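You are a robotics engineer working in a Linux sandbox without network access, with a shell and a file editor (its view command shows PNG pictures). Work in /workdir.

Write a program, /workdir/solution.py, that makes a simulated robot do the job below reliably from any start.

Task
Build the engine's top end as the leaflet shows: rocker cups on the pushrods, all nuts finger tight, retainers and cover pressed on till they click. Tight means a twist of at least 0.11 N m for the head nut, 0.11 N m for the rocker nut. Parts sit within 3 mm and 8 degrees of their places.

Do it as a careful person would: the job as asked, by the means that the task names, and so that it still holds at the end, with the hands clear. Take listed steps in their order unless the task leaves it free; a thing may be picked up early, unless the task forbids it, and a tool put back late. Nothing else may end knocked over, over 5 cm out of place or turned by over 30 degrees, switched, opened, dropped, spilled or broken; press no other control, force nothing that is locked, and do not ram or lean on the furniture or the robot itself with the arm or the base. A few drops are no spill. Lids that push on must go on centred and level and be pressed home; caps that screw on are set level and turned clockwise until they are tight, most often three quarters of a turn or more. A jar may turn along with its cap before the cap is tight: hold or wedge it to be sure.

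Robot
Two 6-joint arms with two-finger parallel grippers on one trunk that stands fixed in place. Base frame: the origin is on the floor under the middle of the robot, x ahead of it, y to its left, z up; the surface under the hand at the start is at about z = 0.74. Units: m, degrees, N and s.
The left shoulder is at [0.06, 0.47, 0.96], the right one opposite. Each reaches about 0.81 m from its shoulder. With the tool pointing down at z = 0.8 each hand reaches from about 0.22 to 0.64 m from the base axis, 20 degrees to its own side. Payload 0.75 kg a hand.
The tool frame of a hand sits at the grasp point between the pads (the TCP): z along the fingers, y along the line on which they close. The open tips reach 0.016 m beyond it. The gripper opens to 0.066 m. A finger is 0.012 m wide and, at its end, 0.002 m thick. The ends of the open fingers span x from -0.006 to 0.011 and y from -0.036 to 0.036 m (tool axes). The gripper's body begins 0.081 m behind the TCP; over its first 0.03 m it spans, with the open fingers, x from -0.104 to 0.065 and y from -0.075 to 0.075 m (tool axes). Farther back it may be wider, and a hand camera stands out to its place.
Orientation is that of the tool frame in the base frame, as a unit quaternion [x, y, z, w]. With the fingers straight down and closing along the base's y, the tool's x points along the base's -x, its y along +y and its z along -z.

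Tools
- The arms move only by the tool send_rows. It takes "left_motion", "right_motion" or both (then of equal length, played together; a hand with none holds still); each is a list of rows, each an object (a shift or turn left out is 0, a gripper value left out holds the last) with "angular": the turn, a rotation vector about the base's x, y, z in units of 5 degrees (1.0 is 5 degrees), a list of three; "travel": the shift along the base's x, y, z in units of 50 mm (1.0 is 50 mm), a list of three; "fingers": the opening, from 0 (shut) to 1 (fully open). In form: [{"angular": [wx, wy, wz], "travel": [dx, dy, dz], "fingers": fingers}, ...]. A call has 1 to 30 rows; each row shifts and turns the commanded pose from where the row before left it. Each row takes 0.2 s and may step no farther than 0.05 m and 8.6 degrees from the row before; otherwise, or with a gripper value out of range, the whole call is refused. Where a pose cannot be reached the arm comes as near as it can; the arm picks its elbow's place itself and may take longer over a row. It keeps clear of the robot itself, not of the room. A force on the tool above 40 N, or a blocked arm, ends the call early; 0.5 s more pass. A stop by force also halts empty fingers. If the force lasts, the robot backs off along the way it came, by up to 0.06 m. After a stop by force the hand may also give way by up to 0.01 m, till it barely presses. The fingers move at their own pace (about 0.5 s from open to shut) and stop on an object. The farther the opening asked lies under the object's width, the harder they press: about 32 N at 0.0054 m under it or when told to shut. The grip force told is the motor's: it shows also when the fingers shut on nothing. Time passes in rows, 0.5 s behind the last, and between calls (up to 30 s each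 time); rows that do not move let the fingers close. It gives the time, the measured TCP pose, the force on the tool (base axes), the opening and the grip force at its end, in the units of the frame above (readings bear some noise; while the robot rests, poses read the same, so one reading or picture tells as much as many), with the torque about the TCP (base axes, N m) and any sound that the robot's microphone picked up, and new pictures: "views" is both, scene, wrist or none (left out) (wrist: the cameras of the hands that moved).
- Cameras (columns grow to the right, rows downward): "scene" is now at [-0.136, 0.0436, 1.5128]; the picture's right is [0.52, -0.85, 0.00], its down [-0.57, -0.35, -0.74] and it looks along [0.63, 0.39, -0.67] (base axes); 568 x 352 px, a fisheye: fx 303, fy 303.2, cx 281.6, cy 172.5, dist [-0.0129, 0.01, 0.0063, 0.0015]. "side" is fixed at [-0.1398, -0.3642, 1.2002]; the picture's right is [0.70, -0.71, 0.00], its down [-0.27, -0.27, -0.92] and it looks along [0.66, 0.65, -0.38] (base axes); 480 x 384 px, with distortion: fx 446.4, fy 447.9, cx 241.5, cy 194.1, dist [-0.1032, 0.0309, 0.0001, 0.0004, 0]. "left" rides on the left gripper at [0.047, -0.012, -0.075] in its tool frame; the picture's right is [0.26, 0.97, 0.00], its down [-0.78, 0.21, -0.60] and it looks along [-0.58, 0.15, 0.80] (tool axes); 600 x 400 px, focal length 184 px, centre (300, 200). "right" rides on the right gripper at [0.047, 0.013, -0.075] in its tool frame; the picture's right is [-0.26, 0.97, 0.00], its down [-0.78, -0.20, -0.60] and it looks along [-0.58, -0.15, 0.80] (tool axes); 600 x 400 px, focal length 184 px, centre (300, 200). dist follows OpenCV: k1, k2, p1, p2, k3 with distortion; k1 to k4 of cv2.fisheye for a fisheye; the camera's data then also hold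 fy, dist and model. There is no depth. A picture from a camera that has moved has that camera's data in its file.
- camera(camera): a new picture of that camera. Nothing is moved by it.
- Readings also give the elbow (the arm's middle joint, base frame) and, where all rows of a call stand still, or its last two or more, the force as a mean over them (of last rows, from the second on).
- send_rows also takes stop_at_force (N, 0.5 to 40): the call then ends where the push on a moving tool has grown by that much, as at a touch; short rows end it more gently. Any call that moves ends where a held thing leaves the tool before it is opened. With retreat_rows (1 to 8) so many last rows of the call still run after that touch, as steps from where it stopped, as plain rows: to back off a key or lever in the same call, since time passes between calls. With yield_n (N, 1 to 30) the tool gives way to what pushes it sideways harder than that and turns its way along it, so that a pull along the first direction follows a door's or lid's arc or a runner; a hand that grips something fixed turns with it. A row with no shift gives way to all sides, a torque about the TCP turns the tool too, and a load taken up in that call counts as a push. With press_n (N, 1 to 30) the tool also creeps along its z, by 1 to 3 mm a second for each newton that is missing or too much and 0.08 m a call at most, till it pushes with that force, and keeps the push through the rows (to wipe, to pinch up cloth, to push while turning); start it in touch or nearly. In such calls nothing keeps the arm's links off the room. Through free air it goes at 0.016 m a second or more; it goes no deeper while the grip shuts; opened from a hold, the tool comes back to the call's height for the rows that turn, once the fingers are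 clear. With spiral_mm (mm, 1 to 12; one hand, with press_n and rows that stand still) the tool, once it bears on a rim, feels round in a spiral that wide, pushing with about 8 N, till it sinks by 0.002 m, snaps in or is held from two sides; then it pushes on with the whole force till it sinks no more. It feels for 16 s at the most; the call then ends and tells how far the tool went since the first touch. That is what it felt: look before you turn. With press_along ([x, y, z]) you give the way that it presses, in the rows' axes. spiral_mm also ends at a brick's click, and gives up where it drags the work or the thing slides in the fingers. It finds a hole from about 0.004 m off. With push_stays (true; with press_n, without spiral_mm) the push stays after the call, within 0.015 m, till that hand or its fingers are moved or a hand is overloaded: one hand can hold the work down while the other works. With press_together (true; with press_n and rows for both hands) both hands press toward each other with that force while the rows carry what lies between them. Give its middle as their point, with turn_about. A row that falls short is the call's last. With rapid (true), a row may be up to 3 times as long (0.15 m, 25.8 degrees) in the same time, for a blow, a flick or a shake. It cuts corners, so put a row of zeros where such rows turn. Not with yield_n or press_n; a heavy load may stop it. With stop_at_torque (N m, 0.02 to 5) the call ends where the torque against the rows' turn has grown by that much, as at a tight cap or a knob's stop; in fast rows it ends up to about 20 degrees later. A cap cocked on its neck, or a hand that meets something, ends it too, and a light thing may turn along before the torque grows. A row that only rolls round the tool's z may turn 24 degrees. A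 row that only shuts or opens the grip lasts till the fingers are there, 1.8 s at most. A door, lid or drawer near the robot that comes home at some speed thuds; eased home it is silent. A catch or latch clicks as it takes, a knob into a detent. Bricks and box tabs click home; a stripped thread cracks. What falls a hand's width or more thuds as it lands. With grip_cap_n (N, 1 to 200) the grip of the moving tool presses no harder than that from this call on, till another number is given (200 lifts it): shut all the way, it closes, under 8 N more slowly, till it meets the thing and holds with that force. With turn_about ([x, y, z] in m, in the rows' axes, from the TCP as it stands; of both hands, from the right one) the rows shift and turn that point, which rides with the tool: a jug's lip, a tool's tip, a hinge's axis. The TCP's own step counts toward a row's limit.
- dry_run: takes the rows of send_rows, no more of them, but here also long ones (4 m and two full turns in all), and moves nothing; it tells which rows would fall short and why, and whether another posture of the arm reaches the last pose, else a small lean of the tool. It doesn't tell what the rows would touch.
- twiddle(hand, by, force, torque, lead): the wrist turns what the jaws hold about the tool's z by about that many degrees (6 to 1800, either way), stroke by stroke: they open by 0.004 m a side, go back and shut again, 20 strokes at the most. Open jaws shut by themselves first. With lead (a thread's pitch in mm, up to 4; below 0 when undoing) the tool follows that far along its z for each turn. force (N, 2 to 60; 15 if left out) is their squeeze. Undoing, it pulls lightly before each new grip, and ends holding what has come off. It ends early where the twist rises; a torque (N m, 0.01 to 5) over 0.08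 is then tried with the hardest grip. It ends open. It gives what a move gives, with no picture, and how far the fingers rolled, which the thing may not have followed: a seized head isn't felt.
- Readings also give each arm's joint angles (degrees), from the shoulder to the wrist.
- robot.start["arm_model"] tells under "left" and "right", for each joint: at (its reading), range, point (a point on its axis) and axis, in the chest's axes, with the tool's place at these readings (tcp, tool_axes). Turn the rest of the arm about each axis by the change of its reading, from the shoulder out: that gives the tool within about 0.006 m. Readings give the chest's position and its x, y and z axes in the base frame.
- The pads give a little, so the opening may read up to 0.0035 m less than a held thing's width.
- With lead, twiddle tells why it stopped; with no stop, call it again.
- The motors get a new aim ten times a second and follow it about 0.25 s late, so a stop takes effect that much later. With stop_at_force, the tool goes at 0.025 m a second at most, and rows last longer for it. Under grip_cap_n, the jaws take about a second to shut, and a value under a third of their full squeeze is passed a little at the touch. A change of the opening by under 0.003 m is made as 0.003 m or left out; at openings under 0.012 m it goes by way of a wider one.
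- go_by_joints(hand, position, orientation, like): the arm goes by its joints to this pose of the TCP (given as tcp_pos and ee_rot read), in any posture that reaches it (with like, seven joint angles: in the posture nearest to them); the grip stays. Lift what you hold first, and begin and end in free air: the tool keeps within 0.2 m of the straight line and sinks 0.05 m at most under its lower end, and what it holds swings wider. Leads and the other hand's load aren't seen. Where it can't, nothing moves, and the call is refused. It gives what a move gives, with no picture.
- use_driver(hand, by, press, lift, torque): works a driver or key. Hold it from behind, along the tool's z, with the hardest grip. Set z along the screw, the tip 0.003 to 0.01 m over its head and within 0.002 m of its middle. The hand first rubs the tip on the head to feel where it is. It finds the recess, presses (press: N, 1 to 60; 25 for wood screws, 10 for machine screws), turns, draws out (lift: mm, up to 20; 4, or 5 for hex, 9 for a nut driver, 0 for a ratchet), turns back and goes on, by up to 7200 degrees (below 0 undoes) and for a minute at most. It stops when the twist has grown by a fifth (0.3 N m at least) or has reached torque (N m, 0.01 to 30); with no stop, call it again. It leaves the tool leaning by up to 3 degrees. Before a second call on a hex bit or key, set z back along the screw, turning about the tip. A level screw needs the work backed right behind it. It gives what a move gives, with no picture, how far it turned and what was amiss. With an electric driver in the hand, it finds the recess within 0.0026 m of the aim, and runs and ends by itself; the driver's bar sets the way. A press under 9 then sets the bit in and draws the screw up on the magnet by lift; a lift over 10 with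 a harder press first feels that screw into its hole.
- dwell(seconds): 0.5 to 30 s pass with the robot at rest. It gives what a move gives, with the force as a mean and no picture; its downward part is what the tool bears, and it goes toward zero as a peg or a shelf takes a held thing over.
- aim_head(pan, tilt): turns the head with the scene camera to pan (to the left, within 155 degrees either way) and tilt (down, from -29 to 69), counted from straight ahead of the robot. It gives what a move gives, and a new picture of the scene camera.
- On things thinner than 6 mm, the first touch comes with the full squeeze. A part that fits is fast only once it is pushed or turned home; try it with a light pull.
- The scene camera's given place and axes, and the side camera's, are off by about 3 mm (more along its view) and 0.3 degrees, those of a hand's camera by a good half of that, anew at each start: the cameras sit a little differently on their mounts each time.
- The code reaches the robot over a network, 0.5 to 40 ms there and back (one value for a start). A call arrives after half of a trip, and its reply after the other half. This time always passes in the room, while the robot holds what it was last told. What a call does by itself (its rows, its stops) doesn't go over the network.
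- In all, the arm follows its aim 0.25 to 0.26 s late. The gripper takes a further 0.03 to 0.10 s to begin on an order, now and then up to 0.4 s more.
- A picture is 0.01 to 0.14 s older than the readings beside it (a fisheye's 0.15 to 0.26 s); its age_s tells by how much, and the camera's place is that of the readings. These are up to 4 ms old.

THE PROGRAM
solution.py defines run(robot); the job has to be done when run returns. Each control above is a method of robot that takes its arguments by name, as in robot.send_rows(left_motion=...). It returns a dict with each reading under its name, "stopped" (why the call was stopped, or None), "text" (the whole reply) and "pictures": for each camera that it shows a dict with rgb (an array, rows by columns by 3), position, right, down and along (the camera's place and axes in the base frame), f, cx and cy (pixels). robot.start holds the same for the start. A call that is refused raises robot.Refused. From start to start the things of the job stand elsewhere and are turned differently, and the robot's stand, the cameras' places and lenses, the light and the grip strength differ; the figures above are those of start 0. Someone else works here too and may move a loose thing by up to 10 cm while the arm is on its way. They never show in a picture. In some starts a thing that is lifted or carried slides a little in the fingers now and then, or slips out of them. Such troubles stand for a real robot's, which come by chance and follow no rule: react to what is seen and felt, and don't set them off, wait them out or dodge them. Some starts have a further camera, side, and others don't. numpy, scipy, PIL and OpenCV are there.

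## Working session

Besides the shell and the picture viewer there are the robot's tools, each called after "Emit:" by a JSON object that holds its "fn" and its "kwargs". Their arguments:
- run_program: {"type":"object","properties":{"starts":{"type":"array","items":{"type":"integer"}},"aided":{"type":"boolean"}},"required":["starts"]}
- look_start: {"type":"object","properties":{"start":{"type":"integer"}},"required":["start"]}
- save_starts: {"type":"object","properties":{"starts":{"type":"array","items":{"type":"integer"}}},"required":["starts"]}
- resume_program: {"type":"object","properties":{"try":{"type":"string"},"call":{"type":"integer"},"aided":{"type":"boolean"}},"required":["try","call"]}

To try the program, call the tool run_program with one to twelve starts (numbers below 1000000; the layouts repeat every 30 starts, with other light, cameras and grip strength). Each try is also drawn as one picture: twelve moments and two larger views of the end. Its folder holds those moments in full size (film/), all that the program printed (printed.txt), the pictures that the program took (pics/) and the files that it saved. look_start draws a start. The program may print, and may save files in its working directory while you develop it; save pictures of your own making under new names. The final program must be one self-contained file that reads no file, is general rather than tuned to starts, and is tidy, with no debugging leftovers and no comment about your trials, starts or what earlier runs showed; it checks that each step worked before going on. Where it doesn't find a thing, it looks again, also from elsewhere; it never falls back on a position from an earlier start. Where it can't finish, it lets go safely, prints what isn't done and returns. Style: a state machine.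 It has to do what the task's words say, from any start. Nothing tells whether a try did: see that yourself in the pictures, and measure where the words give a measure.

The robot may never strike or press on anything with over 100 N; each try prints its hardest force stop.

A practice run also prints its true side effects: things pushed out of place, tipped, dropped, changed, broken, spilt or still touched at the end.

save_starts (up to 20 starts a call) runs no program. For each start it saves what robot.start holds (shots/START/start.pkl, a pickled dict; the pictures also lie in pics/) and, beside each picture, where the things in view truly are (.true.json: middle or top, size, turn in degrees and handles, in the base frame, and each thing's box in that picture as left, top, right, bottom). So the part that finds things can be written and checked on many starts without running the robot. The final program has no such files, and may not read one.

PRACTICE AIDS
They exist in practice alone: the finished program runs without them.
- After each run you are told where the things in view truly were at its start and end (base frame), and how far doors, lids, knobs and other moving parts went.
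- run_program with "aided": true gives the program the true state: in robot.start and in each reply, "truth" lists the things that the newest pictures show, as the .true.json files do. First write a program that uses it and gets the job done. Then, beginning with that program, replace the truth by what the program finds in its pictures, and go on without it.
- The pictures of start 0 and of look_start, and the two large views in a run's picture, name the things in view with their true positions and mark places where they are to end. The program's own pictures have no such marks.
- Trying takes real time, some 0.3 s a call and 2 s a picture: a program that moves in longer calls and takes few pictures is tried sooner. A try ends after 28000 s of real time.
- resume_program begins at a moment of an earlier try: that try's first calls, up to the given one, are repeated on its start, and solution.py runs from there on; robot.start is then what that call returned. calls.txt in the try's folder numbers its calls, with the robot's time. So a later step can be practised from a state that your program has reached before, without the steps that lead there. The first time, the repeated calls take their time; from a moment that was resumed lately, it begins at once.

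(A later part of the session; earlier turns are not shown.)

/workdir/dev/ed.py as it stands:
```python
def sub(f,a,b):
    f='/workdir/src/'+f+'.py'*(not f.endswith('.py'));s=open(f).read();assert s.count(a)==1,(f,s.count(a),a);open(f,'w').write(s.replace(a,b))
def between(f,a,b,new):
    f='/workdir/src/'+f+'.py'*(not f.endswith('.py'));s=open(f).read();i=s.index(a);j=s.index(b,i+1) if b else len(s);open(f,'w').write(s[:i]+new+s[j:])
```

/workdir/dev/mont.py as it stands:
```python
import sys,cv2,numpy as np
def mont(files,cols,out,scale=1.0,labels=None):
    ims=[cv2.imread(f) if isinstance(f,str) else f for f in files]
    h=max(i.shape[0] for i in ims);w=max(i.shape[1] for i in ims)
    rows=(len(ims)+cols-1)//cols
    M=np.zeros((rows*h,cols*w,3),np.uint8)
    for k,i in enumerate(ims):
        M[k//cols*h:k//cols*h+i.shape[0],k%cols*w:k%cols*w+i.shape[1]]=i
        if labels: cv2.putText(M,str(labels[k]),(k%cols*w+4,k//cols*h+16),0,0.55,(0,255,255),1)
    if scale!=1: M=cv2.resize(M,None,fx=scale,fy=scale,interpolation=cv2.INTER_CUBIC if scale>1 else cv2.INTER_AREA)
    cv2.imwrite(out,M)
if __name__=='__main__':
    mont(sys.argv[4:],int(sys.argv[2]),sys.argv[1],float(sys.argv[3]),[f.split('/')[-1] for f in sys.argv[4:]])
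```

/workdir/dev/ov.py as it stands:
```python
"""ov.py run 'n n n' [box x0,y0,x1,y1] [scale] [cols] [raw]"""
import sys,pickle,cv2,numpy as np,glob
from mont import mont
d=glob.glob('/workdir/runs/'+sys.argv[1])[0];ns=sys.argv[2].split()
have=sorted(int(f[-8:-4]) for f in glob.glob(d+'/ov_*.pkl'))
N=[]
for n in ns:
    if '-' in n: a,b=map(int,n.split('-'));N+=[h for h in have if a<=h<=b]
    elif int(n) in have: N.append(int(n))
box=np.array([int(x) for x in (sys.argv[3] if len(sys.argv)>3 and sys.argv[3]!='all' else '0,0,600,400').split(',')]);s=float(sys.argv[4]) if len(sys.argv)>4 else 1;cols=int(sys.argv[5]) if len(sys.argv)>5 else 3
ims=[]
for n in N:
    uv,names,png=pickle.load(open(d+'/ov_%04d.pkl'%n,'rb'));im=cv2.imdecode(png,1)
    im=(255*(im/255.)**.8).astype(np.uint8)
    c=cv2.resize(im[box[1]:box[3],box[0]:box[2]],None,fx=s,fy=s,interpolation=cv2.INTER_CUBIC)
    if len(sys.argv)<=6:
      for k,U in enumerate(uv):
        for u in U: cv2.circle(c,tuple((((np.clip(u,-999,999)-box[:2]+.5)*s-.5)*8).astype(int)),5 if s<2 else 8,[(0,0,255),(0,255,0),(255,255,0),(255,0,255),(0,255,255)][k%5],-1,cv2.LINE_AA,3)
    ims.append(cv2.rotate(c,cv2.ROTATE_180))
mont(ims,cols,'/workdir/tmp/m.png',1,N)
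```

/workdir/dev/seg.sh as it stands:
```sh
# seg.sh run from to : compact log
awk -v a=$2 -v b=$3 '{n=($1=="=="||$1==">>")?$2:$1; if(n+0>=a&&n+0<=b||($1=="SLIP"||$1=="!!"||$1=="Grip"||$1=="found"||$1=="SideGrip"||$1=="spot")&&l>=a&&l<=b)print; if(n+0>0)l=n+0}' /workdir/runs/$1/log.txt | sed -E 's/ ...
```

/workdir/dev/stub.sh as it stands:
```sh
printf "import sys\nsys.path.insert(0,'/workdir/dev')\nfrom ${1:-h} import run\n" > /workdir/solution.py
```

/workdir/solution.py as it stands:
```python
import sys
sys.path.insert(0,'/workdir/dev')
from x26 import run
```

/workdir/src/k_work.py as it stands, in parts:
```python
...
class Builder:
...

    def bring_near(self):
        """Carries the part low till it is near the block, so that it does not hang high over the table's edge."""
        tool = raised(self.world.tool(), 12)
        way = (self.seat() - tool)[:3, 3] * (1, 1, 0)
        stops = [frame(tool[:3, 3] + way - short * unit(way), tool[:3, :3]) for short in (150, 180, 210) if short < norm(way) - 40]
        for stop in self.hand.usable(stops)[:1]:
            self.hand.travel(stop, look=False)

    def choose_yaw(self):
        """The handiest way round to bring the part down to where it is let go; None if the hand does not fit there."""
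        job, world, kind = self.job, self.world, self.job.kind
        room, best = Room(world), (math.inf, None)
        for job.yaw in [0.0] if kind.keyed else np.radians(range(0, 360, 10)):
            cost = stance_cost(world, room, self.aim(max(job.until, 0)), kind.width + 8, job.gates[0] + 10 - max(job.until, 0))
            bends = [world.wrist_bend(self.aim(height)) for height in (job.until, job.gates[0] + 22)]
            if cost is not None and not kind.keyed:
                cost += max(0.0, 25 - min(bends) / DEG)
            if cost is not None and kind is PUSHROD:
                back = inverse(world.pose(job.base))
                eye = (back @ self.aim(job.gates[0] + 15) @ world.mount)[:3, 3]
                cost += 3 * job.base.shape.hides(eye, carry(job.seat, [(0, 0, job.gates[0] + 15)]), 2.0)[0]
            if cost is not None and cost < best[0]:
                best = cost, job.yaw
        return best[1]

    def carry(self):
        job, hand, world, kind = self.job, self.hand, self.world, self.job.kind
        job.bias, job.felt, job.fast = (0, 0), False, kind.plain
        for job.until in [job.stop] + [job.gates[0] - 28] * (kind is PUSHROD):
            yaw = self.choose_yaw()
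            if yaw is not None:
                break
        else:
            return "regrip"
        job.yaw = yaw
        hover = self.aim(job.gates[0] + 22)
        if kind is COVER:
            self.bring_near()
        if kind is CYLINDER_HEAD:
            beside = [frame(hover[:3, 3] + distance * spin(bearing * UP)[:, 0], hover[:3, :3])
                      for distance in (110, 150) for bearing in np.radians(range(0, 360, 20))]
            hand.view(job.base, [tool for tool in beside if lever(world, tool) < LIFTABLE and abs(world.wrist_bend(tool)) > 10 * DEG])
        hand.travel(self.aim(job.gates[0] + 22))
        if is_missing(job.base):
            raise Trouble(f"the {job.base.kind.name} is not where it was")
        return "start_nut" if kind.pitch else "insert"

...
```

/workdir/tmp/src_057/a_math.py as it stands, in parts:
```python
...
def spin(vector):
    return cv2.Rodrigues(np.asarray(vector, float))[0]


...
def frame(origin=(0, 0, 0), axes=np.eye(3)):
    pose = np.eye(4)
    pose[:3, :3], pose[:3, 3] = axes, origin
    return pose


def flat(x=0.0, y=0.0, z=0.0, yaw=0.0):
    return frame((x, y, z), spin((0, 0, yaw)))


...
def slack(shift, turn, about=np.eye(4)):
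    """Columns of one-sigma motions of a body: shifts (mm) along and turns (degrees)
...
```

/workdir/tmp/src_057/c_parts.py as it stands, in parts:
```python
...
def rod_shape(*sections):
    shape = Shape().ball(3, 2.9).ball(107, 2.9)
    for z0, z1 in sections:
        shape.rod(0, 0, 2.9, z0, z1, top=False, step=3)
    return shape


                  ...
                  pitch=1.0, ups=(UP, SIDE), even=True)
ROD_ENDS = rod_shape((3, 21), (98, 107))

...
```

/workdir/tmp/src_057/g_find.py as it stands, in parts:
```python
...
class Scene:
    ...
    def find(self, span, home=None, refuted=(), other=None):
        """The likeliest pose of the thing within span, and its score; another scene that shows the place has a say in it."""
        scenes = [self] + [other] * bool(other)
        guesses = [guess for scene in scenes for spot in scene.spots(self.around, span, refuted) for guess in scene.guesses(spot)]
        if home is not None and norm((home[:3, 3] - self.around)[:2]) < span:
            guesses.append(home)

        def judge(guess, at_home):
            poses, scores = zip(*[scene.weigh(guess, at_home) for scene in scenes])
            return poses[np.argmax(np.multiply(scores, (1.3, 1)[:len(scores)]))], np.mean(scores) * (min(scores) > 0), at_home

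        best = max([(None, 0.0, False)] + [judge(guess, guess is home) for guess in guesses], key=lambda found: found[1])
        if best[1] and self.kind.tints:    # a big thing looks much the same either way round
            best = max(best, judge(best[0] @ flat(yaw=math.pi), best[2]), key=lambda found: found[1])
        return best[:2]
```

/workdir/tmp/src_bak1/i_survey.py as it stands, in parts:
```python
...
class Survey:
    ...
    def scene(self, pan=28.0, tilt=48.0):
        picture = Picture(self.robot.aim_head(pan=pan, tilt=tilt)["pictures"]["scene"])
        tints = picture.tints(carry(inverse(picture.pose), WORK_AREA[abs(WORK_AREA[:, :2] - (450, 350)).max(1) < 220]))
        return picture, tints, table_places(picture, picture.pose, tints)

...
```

Emit:
{"fn": "resume_program", "kwargs": {"try": "058_start110", "call": 528, "aided": true}}

```text
start 110: the program ran to its end; ended at 2041 s after 167 calls; force stops 1, the hardest at 46 N; side effects: wj valve cover is still touched; picture: runs/063_start110/film.png
truly, at the start (base frame, m): locating dowel middle [0.49, 0.157, 0.76], turned -102.0 degrees; locating dowel middle [0.48, 0.108, 0.76], turned -102.0 degrees; copper head gasket middle [0.324, 0.546, 0.755], turned -93.0 degrees; cylinder head middle [0.494, 0.545, 0.784], turned -107.0 degrees; valve spring middle [0.432, 0.17, 0.761], turned -102.0 degrees; engine pushrod middle [0.465, 0.04, 0.805], turned -102.0 degrees; rocker arm middle [0.381, 0.068, 0.757], turned -102.0 degrees; valve spring middle [0.421, 0.121, 0.761], turned -102.0 degrees; engine pushrod middle [0.453, -0.014, 0.805], turned -102.0 degrees; rocker arm middle [0.371, 0.024, 0.757], turned -102.0 degrees; head nut middle [0.315, 0.195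, 0.761], turned -102.0 degrees; head nut middle [0.302, 0.138, 0.761], turned -102.0 degrees; head nut middle [0.29, 0.082, 0.761], turned -102.0 degrees; head nut middle [0.278, 0.025, 0.761], turned -102.0 degrees; spring retainer middle [0.373, 0.182, 0.754], turned -102.0 degrees; rocker nut middle [0.39, -0.023, 0.757], turned -102.0 degrees
truly, at the end (base frame, m): locating dowel middle [0.445, 0.394, 0.824], turned -80.0 degrees; locating dowel middle [0.445, 0.286, 0.824], turned -60.0 degrees; copper head gasket middle [0.456, 0.34, 0.823], turned -90.0 degrees; cylinder head middle [0.451, 0.34, 0.868], turned -90.0 degrees; valve spring middle [0.432, 0.361, 0.871], turned -100.0 degrees; engine pushrod middle [0.482, 0.361, 0.841], turned -61.0 degrees; rocker arm middle [0.457, 0.361, 0.9], turned -91.0 degrees; valve spring middle [0.431, 0.319, 0.871], turned -71.0 degrees; engine pushrod middle [0.482, 0.319, 0.841], turned -60.0 degrees; rocker arm middle [0.456, 0.319, 0.9], turned -90.0 degrees; head nut middle [0.412, 0.394, 0.865], turned -87.0 degrees; head nut middle [0.498, 0.286, 0.865], turned -92.0 degrees; head nut middle [0.412, 0.286, 0.865], turned -111.0 degrees; head nut middle [0.498, 0.394, 0.865], turned -84.0 degrees; spring retainer middle [0.431, 0.361, 0.886], turned -86.0 degrees; rocker nut middle [0.455, 0.319, 0.912], turned -100.0 degrees
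resumed /workdir/runs/058_start110/ck_0528_1264.20.pkl
fell from [423. 483. 947.] []
carry: forced drop
DROP cover at 533 t 1272.4 [422.9 483.3 947. ] [ -0.8   0.7 -74.3] home [379.5 748.8 738.5] [  0.1   0.1 -74.4] []
grasp: the fingers missed the cover
search: the cover is nowhere to be seen
search: the cover is nowhere to be seen
search: the cover is nowhere to be seen
search: the cover is nowhere to be seen
approach: there is no way to grip the cover as it seems to lie
approach: there is no way to grip the cover as it seems to lie
approach: there is no way to grip the cover as it seems to lie
search: the cover is nowhere to be seen
done False calls 167 tries 16
```

View /workdir/runs/063_start110/film.png

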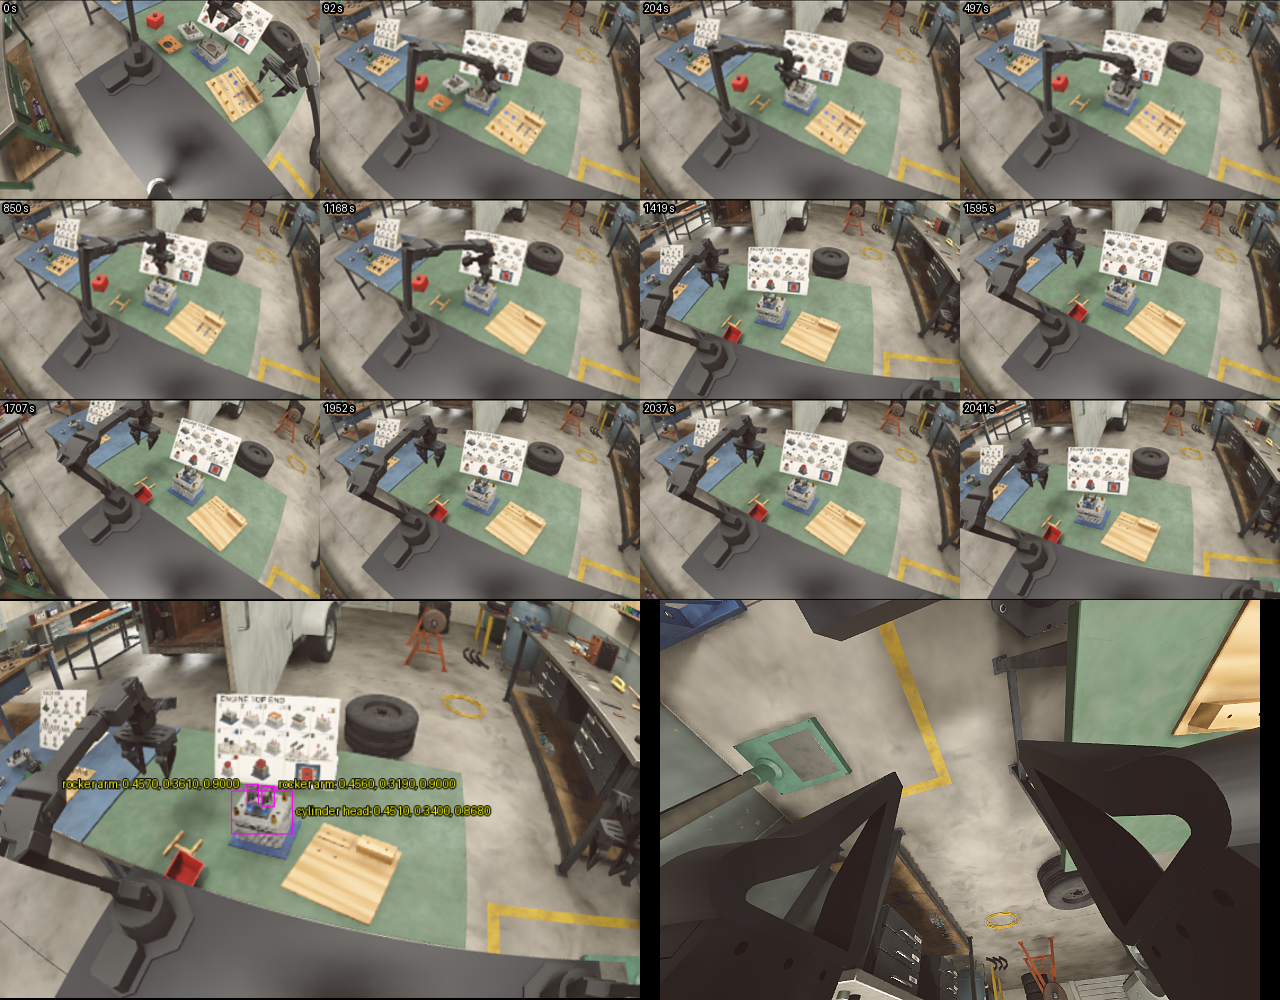

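```bash
cd /workdir; sh dev/seg.sh 063_start110 533 700 | grep -v "^ [0-9]* travel F[^>]*$" | cut -c1-130 | awk '!/found 0.[012]/' | head -70; sh dev/seg.sh 062_start116 614 700 | grep "==\|Grip\|found\|!!\|fingers" | cut -c1-130 | head -60
```

```text
== 533 recover cover left 1 tries 1
 535 fingers F[2 0 0] gap 43.8 
 536 line F[-3 0 -2] gap 43.8 head:0.59 
== 536 search cover left 1 tries 1
 found 0.73 [214.4 488.3 791.3] [65. 71.5 -67.5] lean 89 3s
 found 0.67 [215.6 489.1 791.9] [72.2 -67.2 72. ] lean 90 5s
== 539 approach cover left 1 tries 2
 SideGrip yaw 20 tilt -40 rake 0 [40. 9. 133. -15. 76. -15.] [216.3 488.6 791.8] [65.4 70.6 -67. ]
== 541 grasp cover left 1 tries 2
 542 line F[4 -9 26] gap 39.8 
 >> 543 stopped in row 8 (left hand): the force on the tool passed its limit at 46 N (the readings are from after the stop)
 545 line F[0 0 0] gap 39.8 
 546 line F[1 -2 2] gap 39.8 
 547 line F[2 -4 -1] gap 39.8 
 548 fingers F[1 -2 -1] gap 0.0 
!! grasp: the fingers missed the cover
== 548 recover cover left 1 tries 3
 550 fingers F[-2 0 1] gap 43.8 
 551 line F[0 1 -2] gap 43.8 
== 551 approach cover left 1 tries 3
 SideGrip yaw 180 tilt 40 rake 0 [39. 11. 132. -15. 79. 136.] [216.7 488.4 791.7] [65.2 70.9 -67.4]
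== 553 search cover left 1 tries 3
 found 0.35 [228.2 516.1 775.1] [65.9 67.7 -69.7] lean 87 3s
!! search: the cover is nowhere to be seen
== 569 recover cover left 1 tries 5
 571 fingers F[0 1 1] gap 43.8 
 572 line F[-2 -1 -2] gap 43.8 head:0.73 
== 572 approach cover left 1 tries 5
 SideGrip yaw 20 tilt -40 rake 0 [36. 9. 136. -20. 71. -18.] [228.2 516.1 775.1] [65.9 67.7 -69.7]
== 573 search cover left 1 tries 5
 found 0.31 [224. 512.6 783.6] [-1. 125.1 -125.4] lean 90 4s
!! search: the cover is nowhere to be seen
== 589 recover cover left 1 tries 7
 591 fingers F[0 0 1] gap 43.8 
 592 line F[-2 0 -1] gap 43.8 head:0.76 
== 592 approach cover left 1 tries 7
 SideGrip yaw 20 tilt -40 rake 0 [36. 8. 136. -19. 72. -18.] [224. 512.6 783.6] [-1. 125.1 -125.4]
== 593 search cover left 1 tries 7
!! search: the cover is nowhere to be seen
== 608 recover cover left 1 tries 9
 610 fingers F[0 0 -1] gap 43.8 
 611 line F[-3 -1 -2] gap 43.8 head:0.73 
== 611 approach cover left 1 tries 9
 SideGrip yaw 20 tilt -40 rake 0 [-12. 16. 120. 8. 82. 7.] [190.4 482.9 788.5] [-122.9 0.4 -130. ]
== 612 search cover left 1 tries 9
!! search: the cover is nowhere to be seen
== 631 recover cover left 1 tries 11
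 633 fingers F[-1 -1 0] gap 43.8 
 634 line F[-3 0 -2] gap 43.8 head:0.74 
== 634 approach cover left 1 tries 11
 SideGrip yaw 20 tilt -40 rake 0 [-8. 19. 114. 4. 86. 3.] [215. 501. 797.7] [-65.7 74.9 -77.9]
== 635 search cover left 1 tries 11
 found 0.33 [226.1 514.6 773.2] [64.3 66. -70.9] lean 85 3s
== 649 approach cover left 1 tries 12
!! approach: there is no way to grip the cover as it seems to lie
 SideGrip yaw 20 tilt -40 rake 0 [-9. -24. 110. 1. 94. -8.] [223.2 460.9 740. ] [0. 0. -3.1]
== 649 search cover left 1 tries 12
 found 0.43 [218.2 515.6 779.3] [69.4 70.2 -65.3] lean 91 3s
== 663 approach cover left 1 tries 13
!! approach: there is no way to grip the cover as it seems to lie
 SideGrip yaw 20 tilt -40 rake 0 [-9. -24. 110. 1. 94. -8.] [223. 461.2 740. ] [0. 0. -0.8]
== 663 search cover left 1 tries 13
 found 0.44 [217.9 515.2 779.4] [69.4 70.4 -65.5] lean 92 3s
== 679 approach cover left 1 tries 14
!! approach: there is no way to grip the cover as it seems to lie
 SideGrip yaw 20 tilt -40 rake 0 [-8. -24. 110. 1. 93. -7.] [222.9 462.4 740. ] [0. 0. 179.6]
== 679 search cover left 1 tries 14
 found 0.43 [217.9 515. 778.9] [69.2 70. -65.7] lean 91 3s
!! search: the cover is nowhere to be seen
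== 695 give_up cover left 1 tries 16
== 614 recover cover left 1 tries 1
 616 fingers F[0 0 0] gap 44.1 
== 617 search cover left 1 tries 1
 found 0.86 [675.7 719.8 777.6] [-126.3 5.9 123.5] lean 91 1s
 found 0.88 [602. 725.5 776.1] [3.4 88.9 -4. ] lean 89 4s
== 619 approach cover left 1 tries 2
 SideGrip yaw 0 tilt 28 rake 0 [-27. 60. 37. 21. 60. -37.] [601.6 725.3 777. ] [3.1 89.5 -3.6]
== 620 grasp cover left 1 tries 2
 625 fingers F[2 1 6] gap 0.0 
!! grasp: the fingers missed the cover
== 625 recover cover left 1 tries 3
 627 fingers F[2 2 -1] gap 44.4 
== 628 approach cover left 1 tries 3
 SideGrip yaw 180 tilt -28 rake 0 [-28. 57. 43. 21. 57. 143.] [600.7 725. 777. ] [2.9 89.9 -3.5]
== 630 search cover left 1 tries 3
 found 0.94 [571.6 716.6 776.1] [4.6 89.1 -5.1] lean 89 5s
 found 0.88 [571.4 716. 776.7] [4.7 89.5 -5. ] lean 90 9s
== 633 approach cover left 1 tries 4
 SideGrip yaw 0 tilt 20 rake 0 [-27. 56. 42. 15. 65. -35.] [571. 716.4 777.1] [4.3 89.6 -5.1]
== 634 grasp cover left 1 tries 4
 639 fingers F[2 1 3] gap 0.0 
!! grasp: the fingers missed the cover
== 639 recover cover left 1 tries 5
 641 fingers F[0 0 -1] gap 44.4 
== 642 approach cover left 1 tries 5
 SideGrip yaw 0 tilt 36 rake 0 [-30. 46. 67. 34. 40. -53.] [571.2 716.6 777.3] [4.4 90. -5.2]
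== 643 search cover left 1 tries 5
 found 0.91 [623.4 710.1 777.4] [-125.3 6.4 123.9] lean 91 5s
 found 0.88 [549.6 717.3 776.5] [4. 89.3 -4.2] lean 89 7s
== 645 approach cover left 1 tries 6
 SideGrip yaw 0 tilt 12 rake 0 [-26. 58. 38. 10. 74. -31.] [550. 717. 777.2] [3.9 89.8 -4.4]
== 646 grasp cover left 1 tries 6
 651 fingers F[-3 -3 1] gap 0.0 
!! grasp: the fingers missed the cover
== 651 recover cover left 1 tries 7
 653 fingers F[1 0 -1] gap 43.8 
== 654 approach cover left 1 tries 7
 SideGrip yaw 0 tilt 28 rake 0 [-29. 45. 65. 24. 47. -44.] [549.8 716.9 777.3] [3.9 89.8 -4.5]
== 655 search cover left 1 tries 7
 found 0.94 [510.5 760.9 776.3] [12.1 88.9 -12.7] lean 90 6s
 found 0.92 [581.3 741.7 776.2] [-118.7 17. 118.8] lean 90 10s
== 657 approach cover left 1 tries 8
 SideGrip yaw 0 tilt -40 rake 0 [-49. 34. 94. 56. 46. 81.] [581. 740.7 777.1] [-119.1 16.9 118.6]
== 659 grasp cover left 1 tries 8
 662 fingers F[-2 -3 2] gap 27.0 
== 662 lift cover left 1 tries 8
== 663 regrip cover left 1 tries 8
 667 fingers F[1 0 1] gap 33.9 
 found 0.93 [377. 641. 738.5] [0.3 -0.8 -149.7] lean 1 4s
== 671 approach cover left 1 tries 9
 Grip yaw -24 tilt 0 rake 0 [-30. 11. 114. 4. 55. -53.] [376.2 641.4 738. ] [-0.8 0.1 -149.2]
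== 672 grasp cover left 1 tries 9
 675 fingers F[0 0 6] gap 26.7 
== 675 lift cover left 1 tries 9
== 676 carry cover left 1 tries 9
== 678 insert cover left 1 tries 9
== 686 press cover left 1 tries 9
== 695 release cover left 1 tries 9
 696 fingers F[2 0 0] gap 36.8 
== 697 check cover left 1 tries 9
```

```bash
cd /workdir/dev; cat > /tmp/e.py <<'E'
from ed import *
sub('k_work','''        if kind is COVER:
            self.bring_near()
''','')
between('k_work','    def bring_near(self):','    def choose_yaw(self):','')
E
PYTHONPATH=. python3 /tmp/e.py; grep -n "bring_near" ../src/*; diff <(cat ../tmp/src_057/k_work.py) ../src/k_work.py; sed -n '/^class Fit/,/^class Picture/p' ../src/d_vision.py; sed -n '/def fit/,/def sweep/p' ../src/d_vision.py; cat t26.py | head -30; ls ../runs/062_start116/ | tr '\n' ' ' | cut -c1-1500
```

```text
246c246
<         if thing.support is not None and thing.support < 0.25:
---
>         if is_missing(thing):
343c343
<         if job.base.support is not None and job.base.support < 0.25:
---
>         if is_missing(job.base):
537a538,539
>             if is_missing(job.base):
>                 return "find_block"
541a544,548
> 
>     def find_block(self):
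>         """The block is not where it was."""
>         self.scout.find_anew(self.block)
>         return "carry"
class Fit:
    """Where a shape was found: its pose in the camera's frame, and how well it fits."""

    def __init__(self, pose, offset, spread, support, length):
        self.pose = pose
        self.offset = offset      # from the guess, in sigmas
        self.spread = spread      # covariance of the offset
        self.support = support    # share of the visible outline that the picture bears out
        self.length = length      # of the visible outline, in pixels
        self.evidence = (support - 0.25) * length


class Picture:
    def fit(self, shape, guess, motions, screens=(), count=4):
        """The best pose of a shape near a guess; motions are the one-sigma ways in which the guess may be wrong."""
        offsets = [np.zeros(motions.shape[1])] + self.candidates(shape, guess, motions, screens, count)
        fits = [self.refine(shape, guess, motions, offset, screens) for offset in offsets]
        length = max(f.length for f in fits)
        best = max(fits, key=lambda f: f.evidence - 0.004 * length * f.offset @ f.offset)
        return self.refine(shape, guess, motions, best.offset, screens, (2.0, 1.5))

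    def balanced(self, table):
        """The colours as in TINTS; table lists points that lie mostly on the table."""
        level = np.log(self.colour + 12)
        tint = level - level[..., 1:2] * (1, 0, 1)
        pixels = self.project(table)
        free = self.is_free(pixels) if len(pixels) else []
        seen = sample(tint, pixels[free][:, None])[:, 0] if np.sum(free) > 20 else tint[::9, ::9].reshape(-1, 3)
        green = seen[:, 0] + seen[:, 2]
        return tint - np.median(seen[(green < np.percentile(green, 60)) & (seen[:, 0] < np.percentile(seen[:, 0], 50))], axis=0)

    def tints(self, table):
        """For each colour in TINTS, how likely each pixel is to show it."""
        tint = self.balanced(table)
        odds = {name: np.exp(-0.5 * (((tint - middle) / width) ** 2).sum(2)) for name, (middle, width) in TINTS.items()}
        total = sum(odds.values()) + 0.02
        return {name: (value / total).astype(np.float32) for name, value in odds.items()}

    def stain(self, kind, table):
        """How much each pixel has the colour of a kind of thing: steel is bluer than both wood and table, brass yellower."""
        if kind.tints:
            return self.tints(table)[kind.tints[0][0]] * self.free
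        blue = self.balanced(table) @ (0.385, 0, 0.923)
        return np.clip(-blue / 0.15 - 0.7 if kind is HEAD_NUT else blue / 0.08 - 0.4, 0, 1).astype(np.float32) * self.free

    def stands_out(self, stain, points):
        """By how much more a stain fills the convex body round these points than a band round that."""
        mask = np.zeros_like(self.free)
        cv2.fillConvexPoly(mask, cv2.convexHull(np.round(np.clip(self.project(points), -4000, 4000)).astype(np.int32)), 1)
        band = cv2.dilate(mask, np.ones((9, 9), np.uint8)) - cv2.dilate(mask, np.ones((3, 3), np.uint8))
        inside, outside = ((stain * area).sum() / ((self.free * area).sum() + 1) for area in (mask, band))
        return inside - outside

    def sweep(self, shape, camera, guesses, span, step):
"""held rocker: what the pictures say of its yaw when that is left free"""
from h import *
import h
h.LOG[0]=open('/dev/null','w');World.study=h._study;World.allow_slip=h._slip
sig=float(sys.argv[2])
for d in sorted(sum([glob.glob('/workdir/runs/'+p) for p in sys.argv[1].split()],[])):
    L=open(d+'/log.txt').read();c=None
    for m in re.finditer(r'== (\d+) carry rocker left (\d)',L):
        n=int(m[1]);e=re.compile(r'== (\d+) (release|recover) rocker').search(L,m.end())
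        ck=glob.glob(d+'/ck_%04d*'%n)
        if not ck or not e: continue
        c=c or read(d);base=0 if c[1][0]!='resumed' else int(c[1][2].split('ck_')[1][:4])-1
        r=Play.__new__(Play);b=restore(ck[0],r);w=b.world;t=b.job.thing
        if t.parent!=HAND: continue
        p0=t.pose.copy();w.loosen(t,slack(0,(0,0,sig)));out=[]
        for k in range(n,int(e[1])+1):
            rep=c[k-base][2]
            if isinstance(rep,str) or 'left' not in rep.get('pictures',{}): continue
            rep=unpack(rep);h._take(b.arm,rep);w.arm_is_at(b.arm.q);w.study(Picture(rep['pictures']['left']),b.arm.gap)
            out.append('%.2f/%.0f'%(t.support or 0,heading(inverse(p0)@t.pose)/DEG))
        old=re.findall(r'rocker:([\d.]+) held',L[m.start()-300:e.start()])
        s=b.seat()[:3,3];tr=[x['yaw'] for k in range(int(e[1])+2,min(int(e[1])+12,len(c)+base)) if isinstance(c[k-base][2],dict) for x in c[k-base][2].get('truth') or [] if x['name']=='rocker arm' and np.hypot(x['centre'][0]*1000-s[0],x['centre'][1]*1000-s[1])<12]
        print(d[-11:],'rake',b.grip.rake,'old',old[0],old[-1],'new',out[0],out[1],out[-1],'off %.1f'%(heading(b.offset())/DEG),'true',tr[0]+90 if tr else '?',flush=True)
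calls.pkl calls.txt ck_0609_1429.00.pkl ck_0614_1436.60.pkl ck_0617_1440.50.pkl ck_0619_1448.40.pkl ck_0625_1467.40.pkl ck_0628_1472.20.pkl ck_0630_1483.40.pkl ck_0633_1500.30.pkl ck_0639_1522.30.pkl ck_0642_1527.10.pkl ck_0643_1530.70.pkl ck_0645_1543.00.pkl ck_0651_1565.50.pkl ck_0654_1570.50.pkl ck_0655_1574.00.pkl ck_0657_1588.10.pkl ck_0663_1612.40.pkl ck_0671_1638.10.pkl ck_0676_1654.10.pkl ck_0678_1662.70.pkl ck_0686_1678.90.pkl ck_0697_1692.00.pkl film film.png log.txt ov_0617.pkl ov_0618.pkl ov_0619.pkl ov_0620.pkl ov_0621.pkl ov_0622.pkl ov_0623.pkl ov_0624.pkl ov_0628.pkl ov_0630.pkl ov_0632.pkl ov_0633.pkl ov_0634.pkl ov_0635.pkl ov_0636.pkl ov_0637.pkl ov_0638.pkl ov_0642.pkl ov_0643.pkl ov_0644.pkl ov_0645.pkl ov_0646.pkl ov_0647.pkl ov_0648.pkl ov_0649.pkl ov_0650.pkl ov_0654.pkl ov_0655.pkl ov_0656.pkl ov_0657.pkl ov_0659.pkl ov_0660.pkl ov_0661.pkl ov_0663.pkl ov_0665.pkl ov_0666.pkl ov_0669.pkl ov_0671.pkl ov_0672.pkl ov_0673.pkl ov_0674.pkl ov_0676.pkl ov_0678.pkl ov_0679.pkl ov_0680.pkl ov_0681.pkl ov_0682.pkl ov_0683.pkl ov_0684.pkl ov_0685.pkl ov_0686.pkl ov_0697.pkl pics printed.txt solution.py 
```

```bash
cd /workdir/dev; python3 ov.py 062_start116 "618 619 620 633 634 643" all 0.7 3
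```

```text
(no output)
```

View /workdir/tmp/m.png

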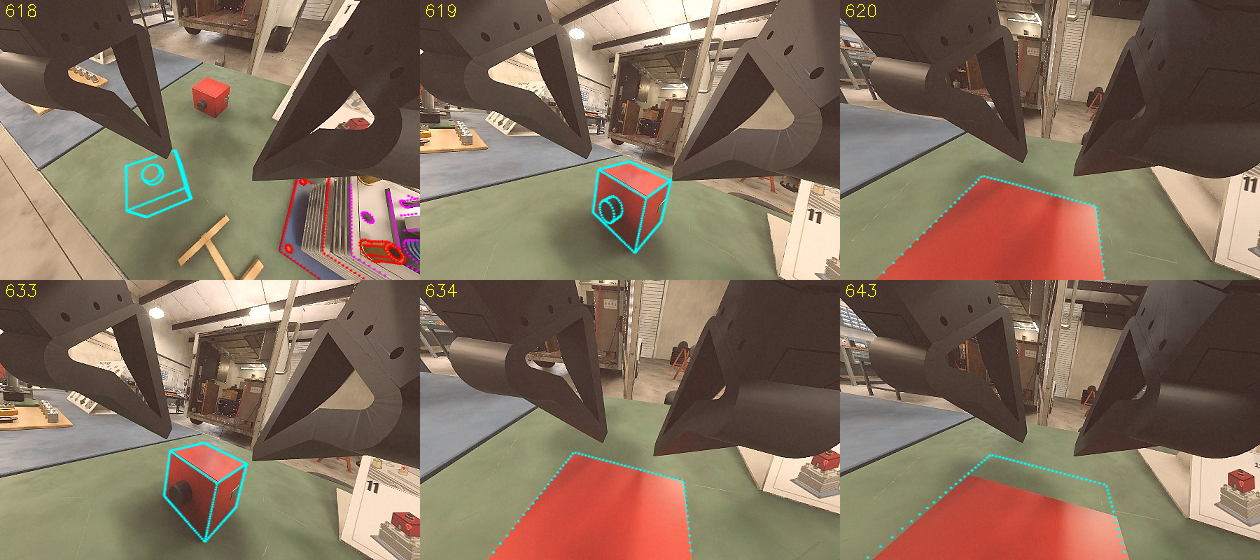

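```bash
cd /workdir/dev; cat > /tmp/e.py <<'E'
from ed import *
sub('c_parts','''ROD_ENDS = rod_shape(''','''COVER_SIDES = [flat(z=37) @ frame(axes=spin((0, angle * DEG, 0))) @ flat(z=-37) for angle in (90, 180, 270)]
ROD_ENDS = rod_shape(''')
sub('g_find','''        best = max([(None, 0.0, False)]''','''        def evidence(found):
            return sum(scene.picture.fit(self.kind.shape, scene.back @ found[0], slack(1, 1), scene.screens, 0).evidence for scene in scenes)

        best = max([(None, 0.0, False)]''')
sub('g_find','''        if best[1] and self.kind.tints:    # a big''','''        if best[1] and self.kind is COVER:    # nearly a cube, it shows only by its knob which way it lies
            best = max([best] + [found for found in (judge(best[0] @ side, False) for side in COVER_SIDES) if found[1]], key=evidence)
        elif best[1] and self.kind.tints:    # a big''')
E
PYTHONPATH=. python3 /tmp/e.py; cd ..; sh dev/stub.sh x24; cat dev/x22.py; for s in 110 113 117; do grep "^== .* carry \(dowel\|spring\|head left\|cover\)" runs/058_start$s/log.txt | awk '{printf "%s %s; ",$2,$4}'; echo; done
```

```text
import x19
from h import *
def run(robot): x19.run(robot,(PUSHROD,ROCKER,ROCKER_NUT,COVER),(HEAD_NUT,))
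17 dowel; 29 dowel; 56 head; 272 spring; 289 spring; 528 cover; 
18 dowel; 34 dowel; 79 head; 318 spring; 339 spring; 634 cover; 
16 dowel; 29 dowel; 55 head; 279 spring; 297 spring; 540 cover; 
```

Emit:
{"fn": "resume_program", "kwargs": {"try": "062_start116", "call": 617, "aided": true}}

```text
start 116: the program ran to its end; ended at 2171 s after 127 calls; force stops 0; side effects: none; picture: runs/064_start116/film.png
truly, at the start (base frame, m): locating dowel middle [0.464, 0.19, 0.76], turned -64.0 degrees; locating dowel middle [0.487, 0.145, 0.76], turned -64.0 degrees; copper head gasket middle [0.317, 0.504, 0.755], turned -110.0 degrees; cylinder head middle [0.504, 0.586, 0.784], turned -94.0 degrees; valve spring middle [0.411, 0.163, 0.761], turned -64.0 degrees; engine pushrod middle [0.517, 0.082, 0.805], turned -64.0 degrees; rocker arm middle [0.434, 0.052, 0.757], turned -64.0 degrees; valve spring middle [0.433, 0.118, 0.761], turned -64.0 degrees; engine pushrod middle [0.542, 0.033, 0.805], turned -64.0 degrees; rocker arm middle [0.454, 0.012, 0.757], turned -64.0 degrees; head nut middle [0.303, 0.11, 0.761], turned -64.0 degrees; head nut middle [0.329, 0.058, 0.761], turned -64.0 degrees; head nut middle [0.354, 0.006, 0.761], turned -64.0 degrees; head nut middle [0.38, -0.046, 0.761], turned -64.0 degrees; spring retainer middle [0.357, 0.137, 0.754], turned -64.0 degrees; rocker nut middle [0.498, -0.014, 0.757], turned -64.0 degrees
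truly, at the end (base frame, m): copper head gasket middle [0.456, 0.34, 0.823], turned -90.0 degrees; cylinder head middle [0.452, 0.339, 0.868], turned -90.0 degrees; valve spring middle [0.433, 0.36, 0.871], turned -47.0 degrees; rocker arm middle [0.458, 0.36, 0.9], turned -91.0 degrees; valve spring middle [0.433, 0.318, 0.871], turned -31.0 degrees; engine pushrod middle [0.481, 0.318, 0.841], turned -34.0 degrees; rocker arm middle [0.458, 0.318, 0.9], turned -91.0 degrees; head nut middle [0.412, 0.394, 0.865], turned -33.0 degrees; head nut middle [0.498, 0.286, 0.865], turned -33.0 degrees; head nut middle [0.412, 0.286, 0.865], turned -56.0 degrees; spring retainer middle [0.432, 0.36, 0.886], turned -13.0 degrees; rocker nut middle [0.456, 0.318, 0.912], turned -41.0 degrees; spring retainer middle [0.432, 0.318, 0.886], turned -38.0 degrees; rocker nut middle [0.456, 0.36, 0.912], turned -32.0 degrees; valve cover middle [0.71, 0.686, 0.785], turned 96.0 degrees; gasket rest middle [0.317, 0.505, 0.747], turned -110.0 degrees
resumed /workdir/runs/062_start116/ck_0617_1440.50.pkl
regrip: the cover has left the fingers
DROP cover at 630 t 1478.7 [611.1 568.3 821.9] [-54.9  -2.8  82.5] home [356.3 659.3 738.8] [   0.1    0.2 -125.6] [([0.698, 0.651, 0.785], [0.076, 0.09, 0.09], 112.0)]
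grasp: the fingers missed the cover
search: the cover is nowhere to be seen
approach: there is no way to grip the cover as it seems to lie
search: the cover is nowhere to be seen
approach: there is no way to grip the cover as it seems to lie
search: the cover is nowhere to be seen
approach: there is no way to grip the cover as it seems to lie
search: the cover is nowhere to be seen
search: the cover is nowhere to be seen
done False calls 127 tries 16
```

```bash
cd /workdir; sh dev/seg.sh 064_start116 617 660 | awk '!/found 0.[012]/' | cut -c1-150 | head -60; cat src/j_plan.py
```

```text
== 617 search cover left 1 tries 1
 618 travel F[3 0 0] gap 66.1 head:0.43 
 found 0.87 [674.8 720. 777.8] [-4.1 -91. -3.5] lean 91 1s
 619 travel F[-2 -2 1] gap 66.1 
 found 0.85 [675.4 719.5 777.4] [-125.9 5.7 124. ] lean 91 4s
== 619 approach cover left 1 tries 2
 621 travel F[1 0 2] gap 38.9 
 SideGrip yaw 0 tilt -40 rake 0 [-36. 38. 87. 52. 33. 104.] [674.2 720.2 777.4] [-125.7 5.1 125. ]
== 621 grasp cover left 1 tries 2
 622 line F[-6 -1 8] gap 39.1 
 623 line F[-2 -1 2] gap 38.9 
 624 line F[3 2 -2] gap 38.9 
 625 line F[4 3 -2] gap 38.9 
 626 fingers F[2 3 0] gap 27.0 
== 626 lift cover left 1 tries 2
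 SLIP [11.5 0.5 10.6] [2.4 -18.8 -1.2] [-12.3 -3.7 27.9]
 627 line F[2 0 -3] gap 27.0 held [52.2 -4.4 90.7] 31 
== 627 regrip cover left 1 tries 2
 spot tool lean 31 part lean 0 settles [488. 530. 740.] [0. 0. 0.] 1s
 >> 628 stopped in row 24 (left hand): the held thing left the tool
!! regrip: the cover has left the fingers
!! DROP cover at 630 t 1478.7 [611.1 568.3 821.9] [-54.9 -2.8 82.5] home [356.3 659.3 738.8] [0.1 0.2 -125.6] [([0.698, 0.651, 0.785], [0.076, 0.09, 0
== 630 recover cover left 1 tries 4
 632 fingers F[-1 -1 0] gap 38.9 
 633 line F[0 0 -3] gap 38.9 
== 633 search cover left 1 tries 4
 634 travel F[-3 0 -1] gap 66.1 
 found 0.88 [660.2 635.1 784.1] [58.1 85.7 84.6] lean 91 4s
 635 travel F[-3 -2 0] gap 66.1 
 found 0.87 [660.4 633.6 784.1] [56.7 86.7 85.1] lean 91 9s
== 635 approach cover left 1 tries 5
 636 travel F[-7 -2 1] gap 38.9 
 SideGrip yaw 0 tilt 36 rake 0 [-16. 59. 42. -1. 44. 10.] [658.3 633.9 785.6] [-79.7 53.7 -52.6]
== 636 grasp cover left 1 tries 5
 637 line F[2 -1 8] gap 38.9 
 638 line F[-2 0 16] gap 38.9 
 639 line F[2 1 21] gap 38.9 
 640 line F[6 2 21] gap 38.9 
 641 fingers F[4 0 17] gap 0.0 
!! grasp: the fingers missed the cover
== 641 recover cover left 1 tries 6
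 643 fingers F[-2 -1 2] gap 44.1 
 644 line F[6 2 -1] gap 44.4 
== 644 approach cover left 1 tries 6
 645 travel F[4 0 5] gap 39.4 
 SideGrip yaw -20 tilt 40 rake 0 [-21. 55. 49. 23. 39. -29.] [658.4 634. 785.9] [-80. 53.9 -52.4]
== 645 search cover left 1 tries 6
 646 travel F[4 1 -1] gap 66.1 
 found 0.36 [696.4 720.4 784.8] [88. 28.4 29. ] lean 91 5s
 647 travel F[-3 0 0] gap 66.1 
 648 travel F[4 2 -2] gap 66.1 
 649 travel F[-3 -3 0] gap 66.1 
 650 travel F[5 3 1] gap 66.1 
 651 travel F[-3 -1 0] gap 66.1 
 found 0.30 [695.4 718.8 789.1] [92.7 32.8 29.1] lean 97 5s
 652 travel F[-4 1 0] gap 66.1 
 653 travel F[3 2 -1] gap 66.1 
 654 travel F[3 3 0] gap 66.1 
 655 travel F[3 2 0] gap 66.1 
 656 travel F[-3 -2 0] gap 66.1 head:0.47 
# ------------------------------------------------------------------ choosing grips

SLANTS = ((0, 0), (9, 0), (18, 0), (18, 8), (9, 16), (0, 24))    # rakes and rolls with which a far rocker is reached


def grip_pose(kind, pose, axes, rake=0.0):
    """The tool's pose for taking a thing at pose; with rake, the thing lies that far off the middle of the fingers."""
    tool = frame(carry(pose, kind.at) - axes @ (kind.pinch + (0, rake, 0)), axes)
    lowest = carry(tool, np.concatenate(both_sides(TIP_CORNERS, kind.width + 2 * abs(rake))))[:, 2].min()
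    return raised(tool, max(pose[2, 3] + kind.low, TABLE - 0.8) - lowest)


def reach(world, tool):
    return norm(tool[:3, 3] - WRIST * tool[:3, 2] - world.chain.shoulder)


def lever(world, tool):
    """How far out the weight of the hand and its load acts on the shoulder."""
    return norm((tool[:3, 3] - 0.63 * WRIST * tool[:3, 2] - world.chain.shoulder)[:2])


def stance_cost(world, room, tool, opening, rise):
    """How awkward it is to come down by `rise` to this pose of the tool; None if it cannot be done."""
    if max(reach(world, tool), reach(world, raised(tool, rise))) > REACH + 8:
        return None
    q, above = world.solve(tool), world.solve(raised(tool, rise))
    if q is None or above is None or min(q[2], above[2]) < 30 * DEG or abs(q[4]) < 10 * DEG or max(abs(q[5]), abs(above[5])) > 160 * DEG:
        return None
    points, sizes = hand_points(opening)
    clear = [room.clearance(carry(raised(tool, height), points), sizes, 10) for height in (0, 6, 18)]
    if min(clear) < -1.5:
        return None
    return (3 * max(0.0, 1 - min(clear)) + 0.4 * max(0.0, 7 - min(clear[1:])) + (q[5] / (80 * DEG)) ** 2
            + (q[3] / (50 * DEG)) ** 2 + max(0.0, 45 - q[2] / DEG) / 10 + max(0.0, q[4] / DEG - 105) / 5
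            + 12 * world.shuns(tool))


class Grip:
    """A grip on a part that stands upright."""

    def __init__(self, kind, yaw, tilt, roll, rake):
        self.kind, self.yaw, self.tilt, self.roll, self.rake = kind, yaw, tilt, roll, rake
        self.spot = np.r_[kind.at[:2], min(kind.low + 5, kind.height)]    # the point of the part between the pads
        self.width = kind.width
        self.opening = min(OPEN, kind.width + kind.spare + 2 * abs(rake))
        self.depth = kind.height - kind.low    # how far the fingertips come down beside the part
        self.serves = True                     # the part can be fitted in this grip

    def tool(self, pose, above=0.0):
        """Round things are gripped at a yaw in the room, all others at a yaw of their own."""
        yaw = self.yaw + (heading(pose) if self.kind.closings else 0.0)
        return raised(grip_pose(self.kind, pose, pointing(yaw, self.tilt, self.roll), self.rake), above)


def choose_grip(world, room, thing, tilts, target):
    """The handiest grip on a thing; if a target is given, the same grip must serve there too."""
    kind, pose = thing.kind, world.pose(thing)
    yaws = np.radians([c - 90 for c in kind.closings] if kind.closings else range(-180, 180, 12))
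    best = (math.inf, None)
    for rake, roll in [(way * rake, way * roll) for rake, roll in SLANTS for way in (1, -1)][1:] if kind is ROCKER else SLANTS[:1]:
        for tilt in tilts:
            for yaw in yaws:
                cost = abs(tilt - kind.tilt) / 8 + abs(rake) / 3 + abs(roll) + 3 * bool(kind.pitch and tilt)
                grip = Grip(kind, yaw, tilt * DEG, roll * DEG, rake)
                stances = [grip.tool(pose)] + ([] if target is None else [target @ inverse(pose) @ grip.tool(pose)])
                for tool, opening in zip(stances, (grip.opening, kind.width + 8)):
                    more = stance_cost(world, room, tool, opening, kind.rise) if cost < best[0] else None
                    cost = math.inf if more is None else cost + more
                if cost < best[0]:
                    best = cost, grip
    return best[1]


class SideGrip:
    """A grip on a part that has fallen over; its yaw counts from the heading of the part's long axis."""

    def __init__(self, kind, yaw, tilt, roll, waist, floor, cramped):
        self.kind, self.yaw, self.tilt, self.roll, self.floor = kind, yaw, tilt, roll, floor
        self.spot = np.array([0.0, 0.0, waist])
        self.width = kind.height if abs(math.sin(yaw)) > 0.7 else kind.width
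        self.opening = self.width + (5 if cramped else 11) + 10 * abs(math.sin(2 * yaw))
        self.depth = kind.width
        self.bite = 1 if kind is ROCKER else 2 if cramped else 5    # how far the fingertips reach beyond the spot
        # The hand leans over the part's top for the grip, and may lean the other way to stand the part up.
        self.turn = -tilt * math.cos(yaw) + (40 if tilt > 0 else 48) * DEG
        self.serves = kind is PUSHROD and tilt < 0 and self.turn > 78 * DEG and 60 < waist < 75 and not roll

    def tool(self, pose, above=0.0):
        long = pose[:3, 1 if self.kind is ROCKER else 2]
        axes = spin(self.roll * long) @ pointing(math.atan2(long[1], long[0]) + self.yaw, self.tilt)
        tool = frame(carry(pose, self.spot) - axes @ (3.3, 0, TIP - self.bite), axes)
        lowest = carry(tool, np.concatenate(both_sides(TIP_CORNERS, self.width)))[:, 2].min()
        return raised(tool, above + max(0.0, self.floor - 0.5 - lowest))


def choose_side_grip(world, room, kind, pose, most=math.inf):
    """The cost of the handiest grip on a fallen part, and that grip; best is one in which the part can be stood up."""
    waists = {PUSHROD: (68, 82, 95), ROCKER: (7,)}.get(kind, [max(kind.height - 7, kind.height / 2)])
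    options, best = [], (most, None)
    for yaw in (0, 180, 90, -90)[:4 if kind.size < 25 else 2]:
        for waist in waists if yaw % 180 == 0 else [kind.height / 2]:
            floor = room.floor(carry(pose, [(0, 0, waist)]))[0]
            for skew, roll, cramped in [(0, 0, False)] + [(skew, roll, True) for skew in (0, 20, -20) for roll in (0, 20, -20)]:
                awkward = 6 * cramped + (abs(skew) + 2 * abs(roll)) / 7
                for tilt in range(-40, 49, 4 + 4 * bool(skew or roll)):
                    grip = SideGrip(kind, (yaw + skew) * DEG, tilt * DEG, roll * DEG, waist, floor, cramped)
                    stands = grip.serves if kind is PUSHROD else kind is not ROCKER and grip.turn > 92 * DEG - kind.topple
                    options.append((awkward + (22 - grip.turn / DEG / 4 if stands else 14 + abs(tilt) / 8 + yaw % 180 / 30), grip))
    for cost, grip in sorted(options, key=lambda option: option[0]):
        more = stance_cost(world, room, grip.tool(pose), grip.opening, 30) if cost < best[0] else None
        if more is not None and cost + more < best[0]:
            best = cost + more, grip
    return best if best[1] else (math.inf, None)


def open_spots(world, room, ground, radius):
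    """Level places within easy reach, with as much room round them as may be."""
    places = np.c_[ground[:, :2], room.floor(ground)]
    places = places[np.ptp([room.floor(places + point) for point in disc(radius + 8, 0)], axis=0) < 1]
    others = np.concatenate([carry(inverse(back), kind.skin) for kind, back, _ in room.items])
    free = np.array([norm((others[others[:, 2] > place[2] + 3] - place)[:, :2], axis=1).min() for place in places])
    score = np.minimum(free, 100) - 0.3 * abs(norm((places - world.chain.shoulder)[:, :2], axis=1) - 400)
    score[(free < radius + 12) | (places[:, 2] > TABLE + 12)] = -np.inf
    spots = []
    while len(spots) < 10 and score.max() > -np.inf:
        spots.append(places[score.argmax()])
        score[norm(places - spots[-1], axis=1) < 40] = -np.inf
    return spots


def choose_spot(world, thing, ground, opening):
    """The tool's pose for letting go of a held part so that it settles as nearly upright as may be, and its pose then."""
    kind, room, wrist = thing.kind, Room(world), -thing.pose[2, :3]
    spots, fingers = open_spots(world, room, ground, kind.size / 2), np.concatenate(both_sides(FINGER, opening))
    for rest in kind.rests:
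        lying, best = lean(rest) > 1, (math.inf, None, None)
        if lying and kind is not ROCKER:
            rest = rest @ flat(yaw=math.atan2(rest[2, 1], rest[2, 0]) - math.atan2(wrist[1], wrist[0]))
        for short, drop in [(kind.topple * share, drop) for drop in (0.5, 8, 16) for share in (0, 0.4, 0.7, 1)]:
            held = frame(axes=swing(rest[:3, :3] @ wrist, UP, short)) @ rest
            tool = held @ inverse(thing.pose)
            height = drop - min(carry(held, kind.skin)[:, 2].min(), carry(tool, fingers)[:, 2].min())
            for place in [flat(*spot, yaw * DEG) for spot in spots for yaw in range(0, 360, 30)] * bool(lean(tool) > 114 * DEG):
                cost = short / DEG / 3 + drop
                more = stance_cost(world, room, raised(place, height) @ tool, opening, 25) if cost < best[0] else None
                cost = math.inf if more is None else cost + more
                if lying and cost < best[0]:
                    cost += choose_side_grip(world, room, kind, place @ rest, min(best[0] - cost, 8 if kind is PUSHROD else 18))[0]
                if cost < best[0]:
                    best = cost, raised(place, height) @ tool, place @ rest
        if best[1] is not None:
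            return best[1:]
    raise Trouble(f"there is no room to set the {kind.name} down")
```

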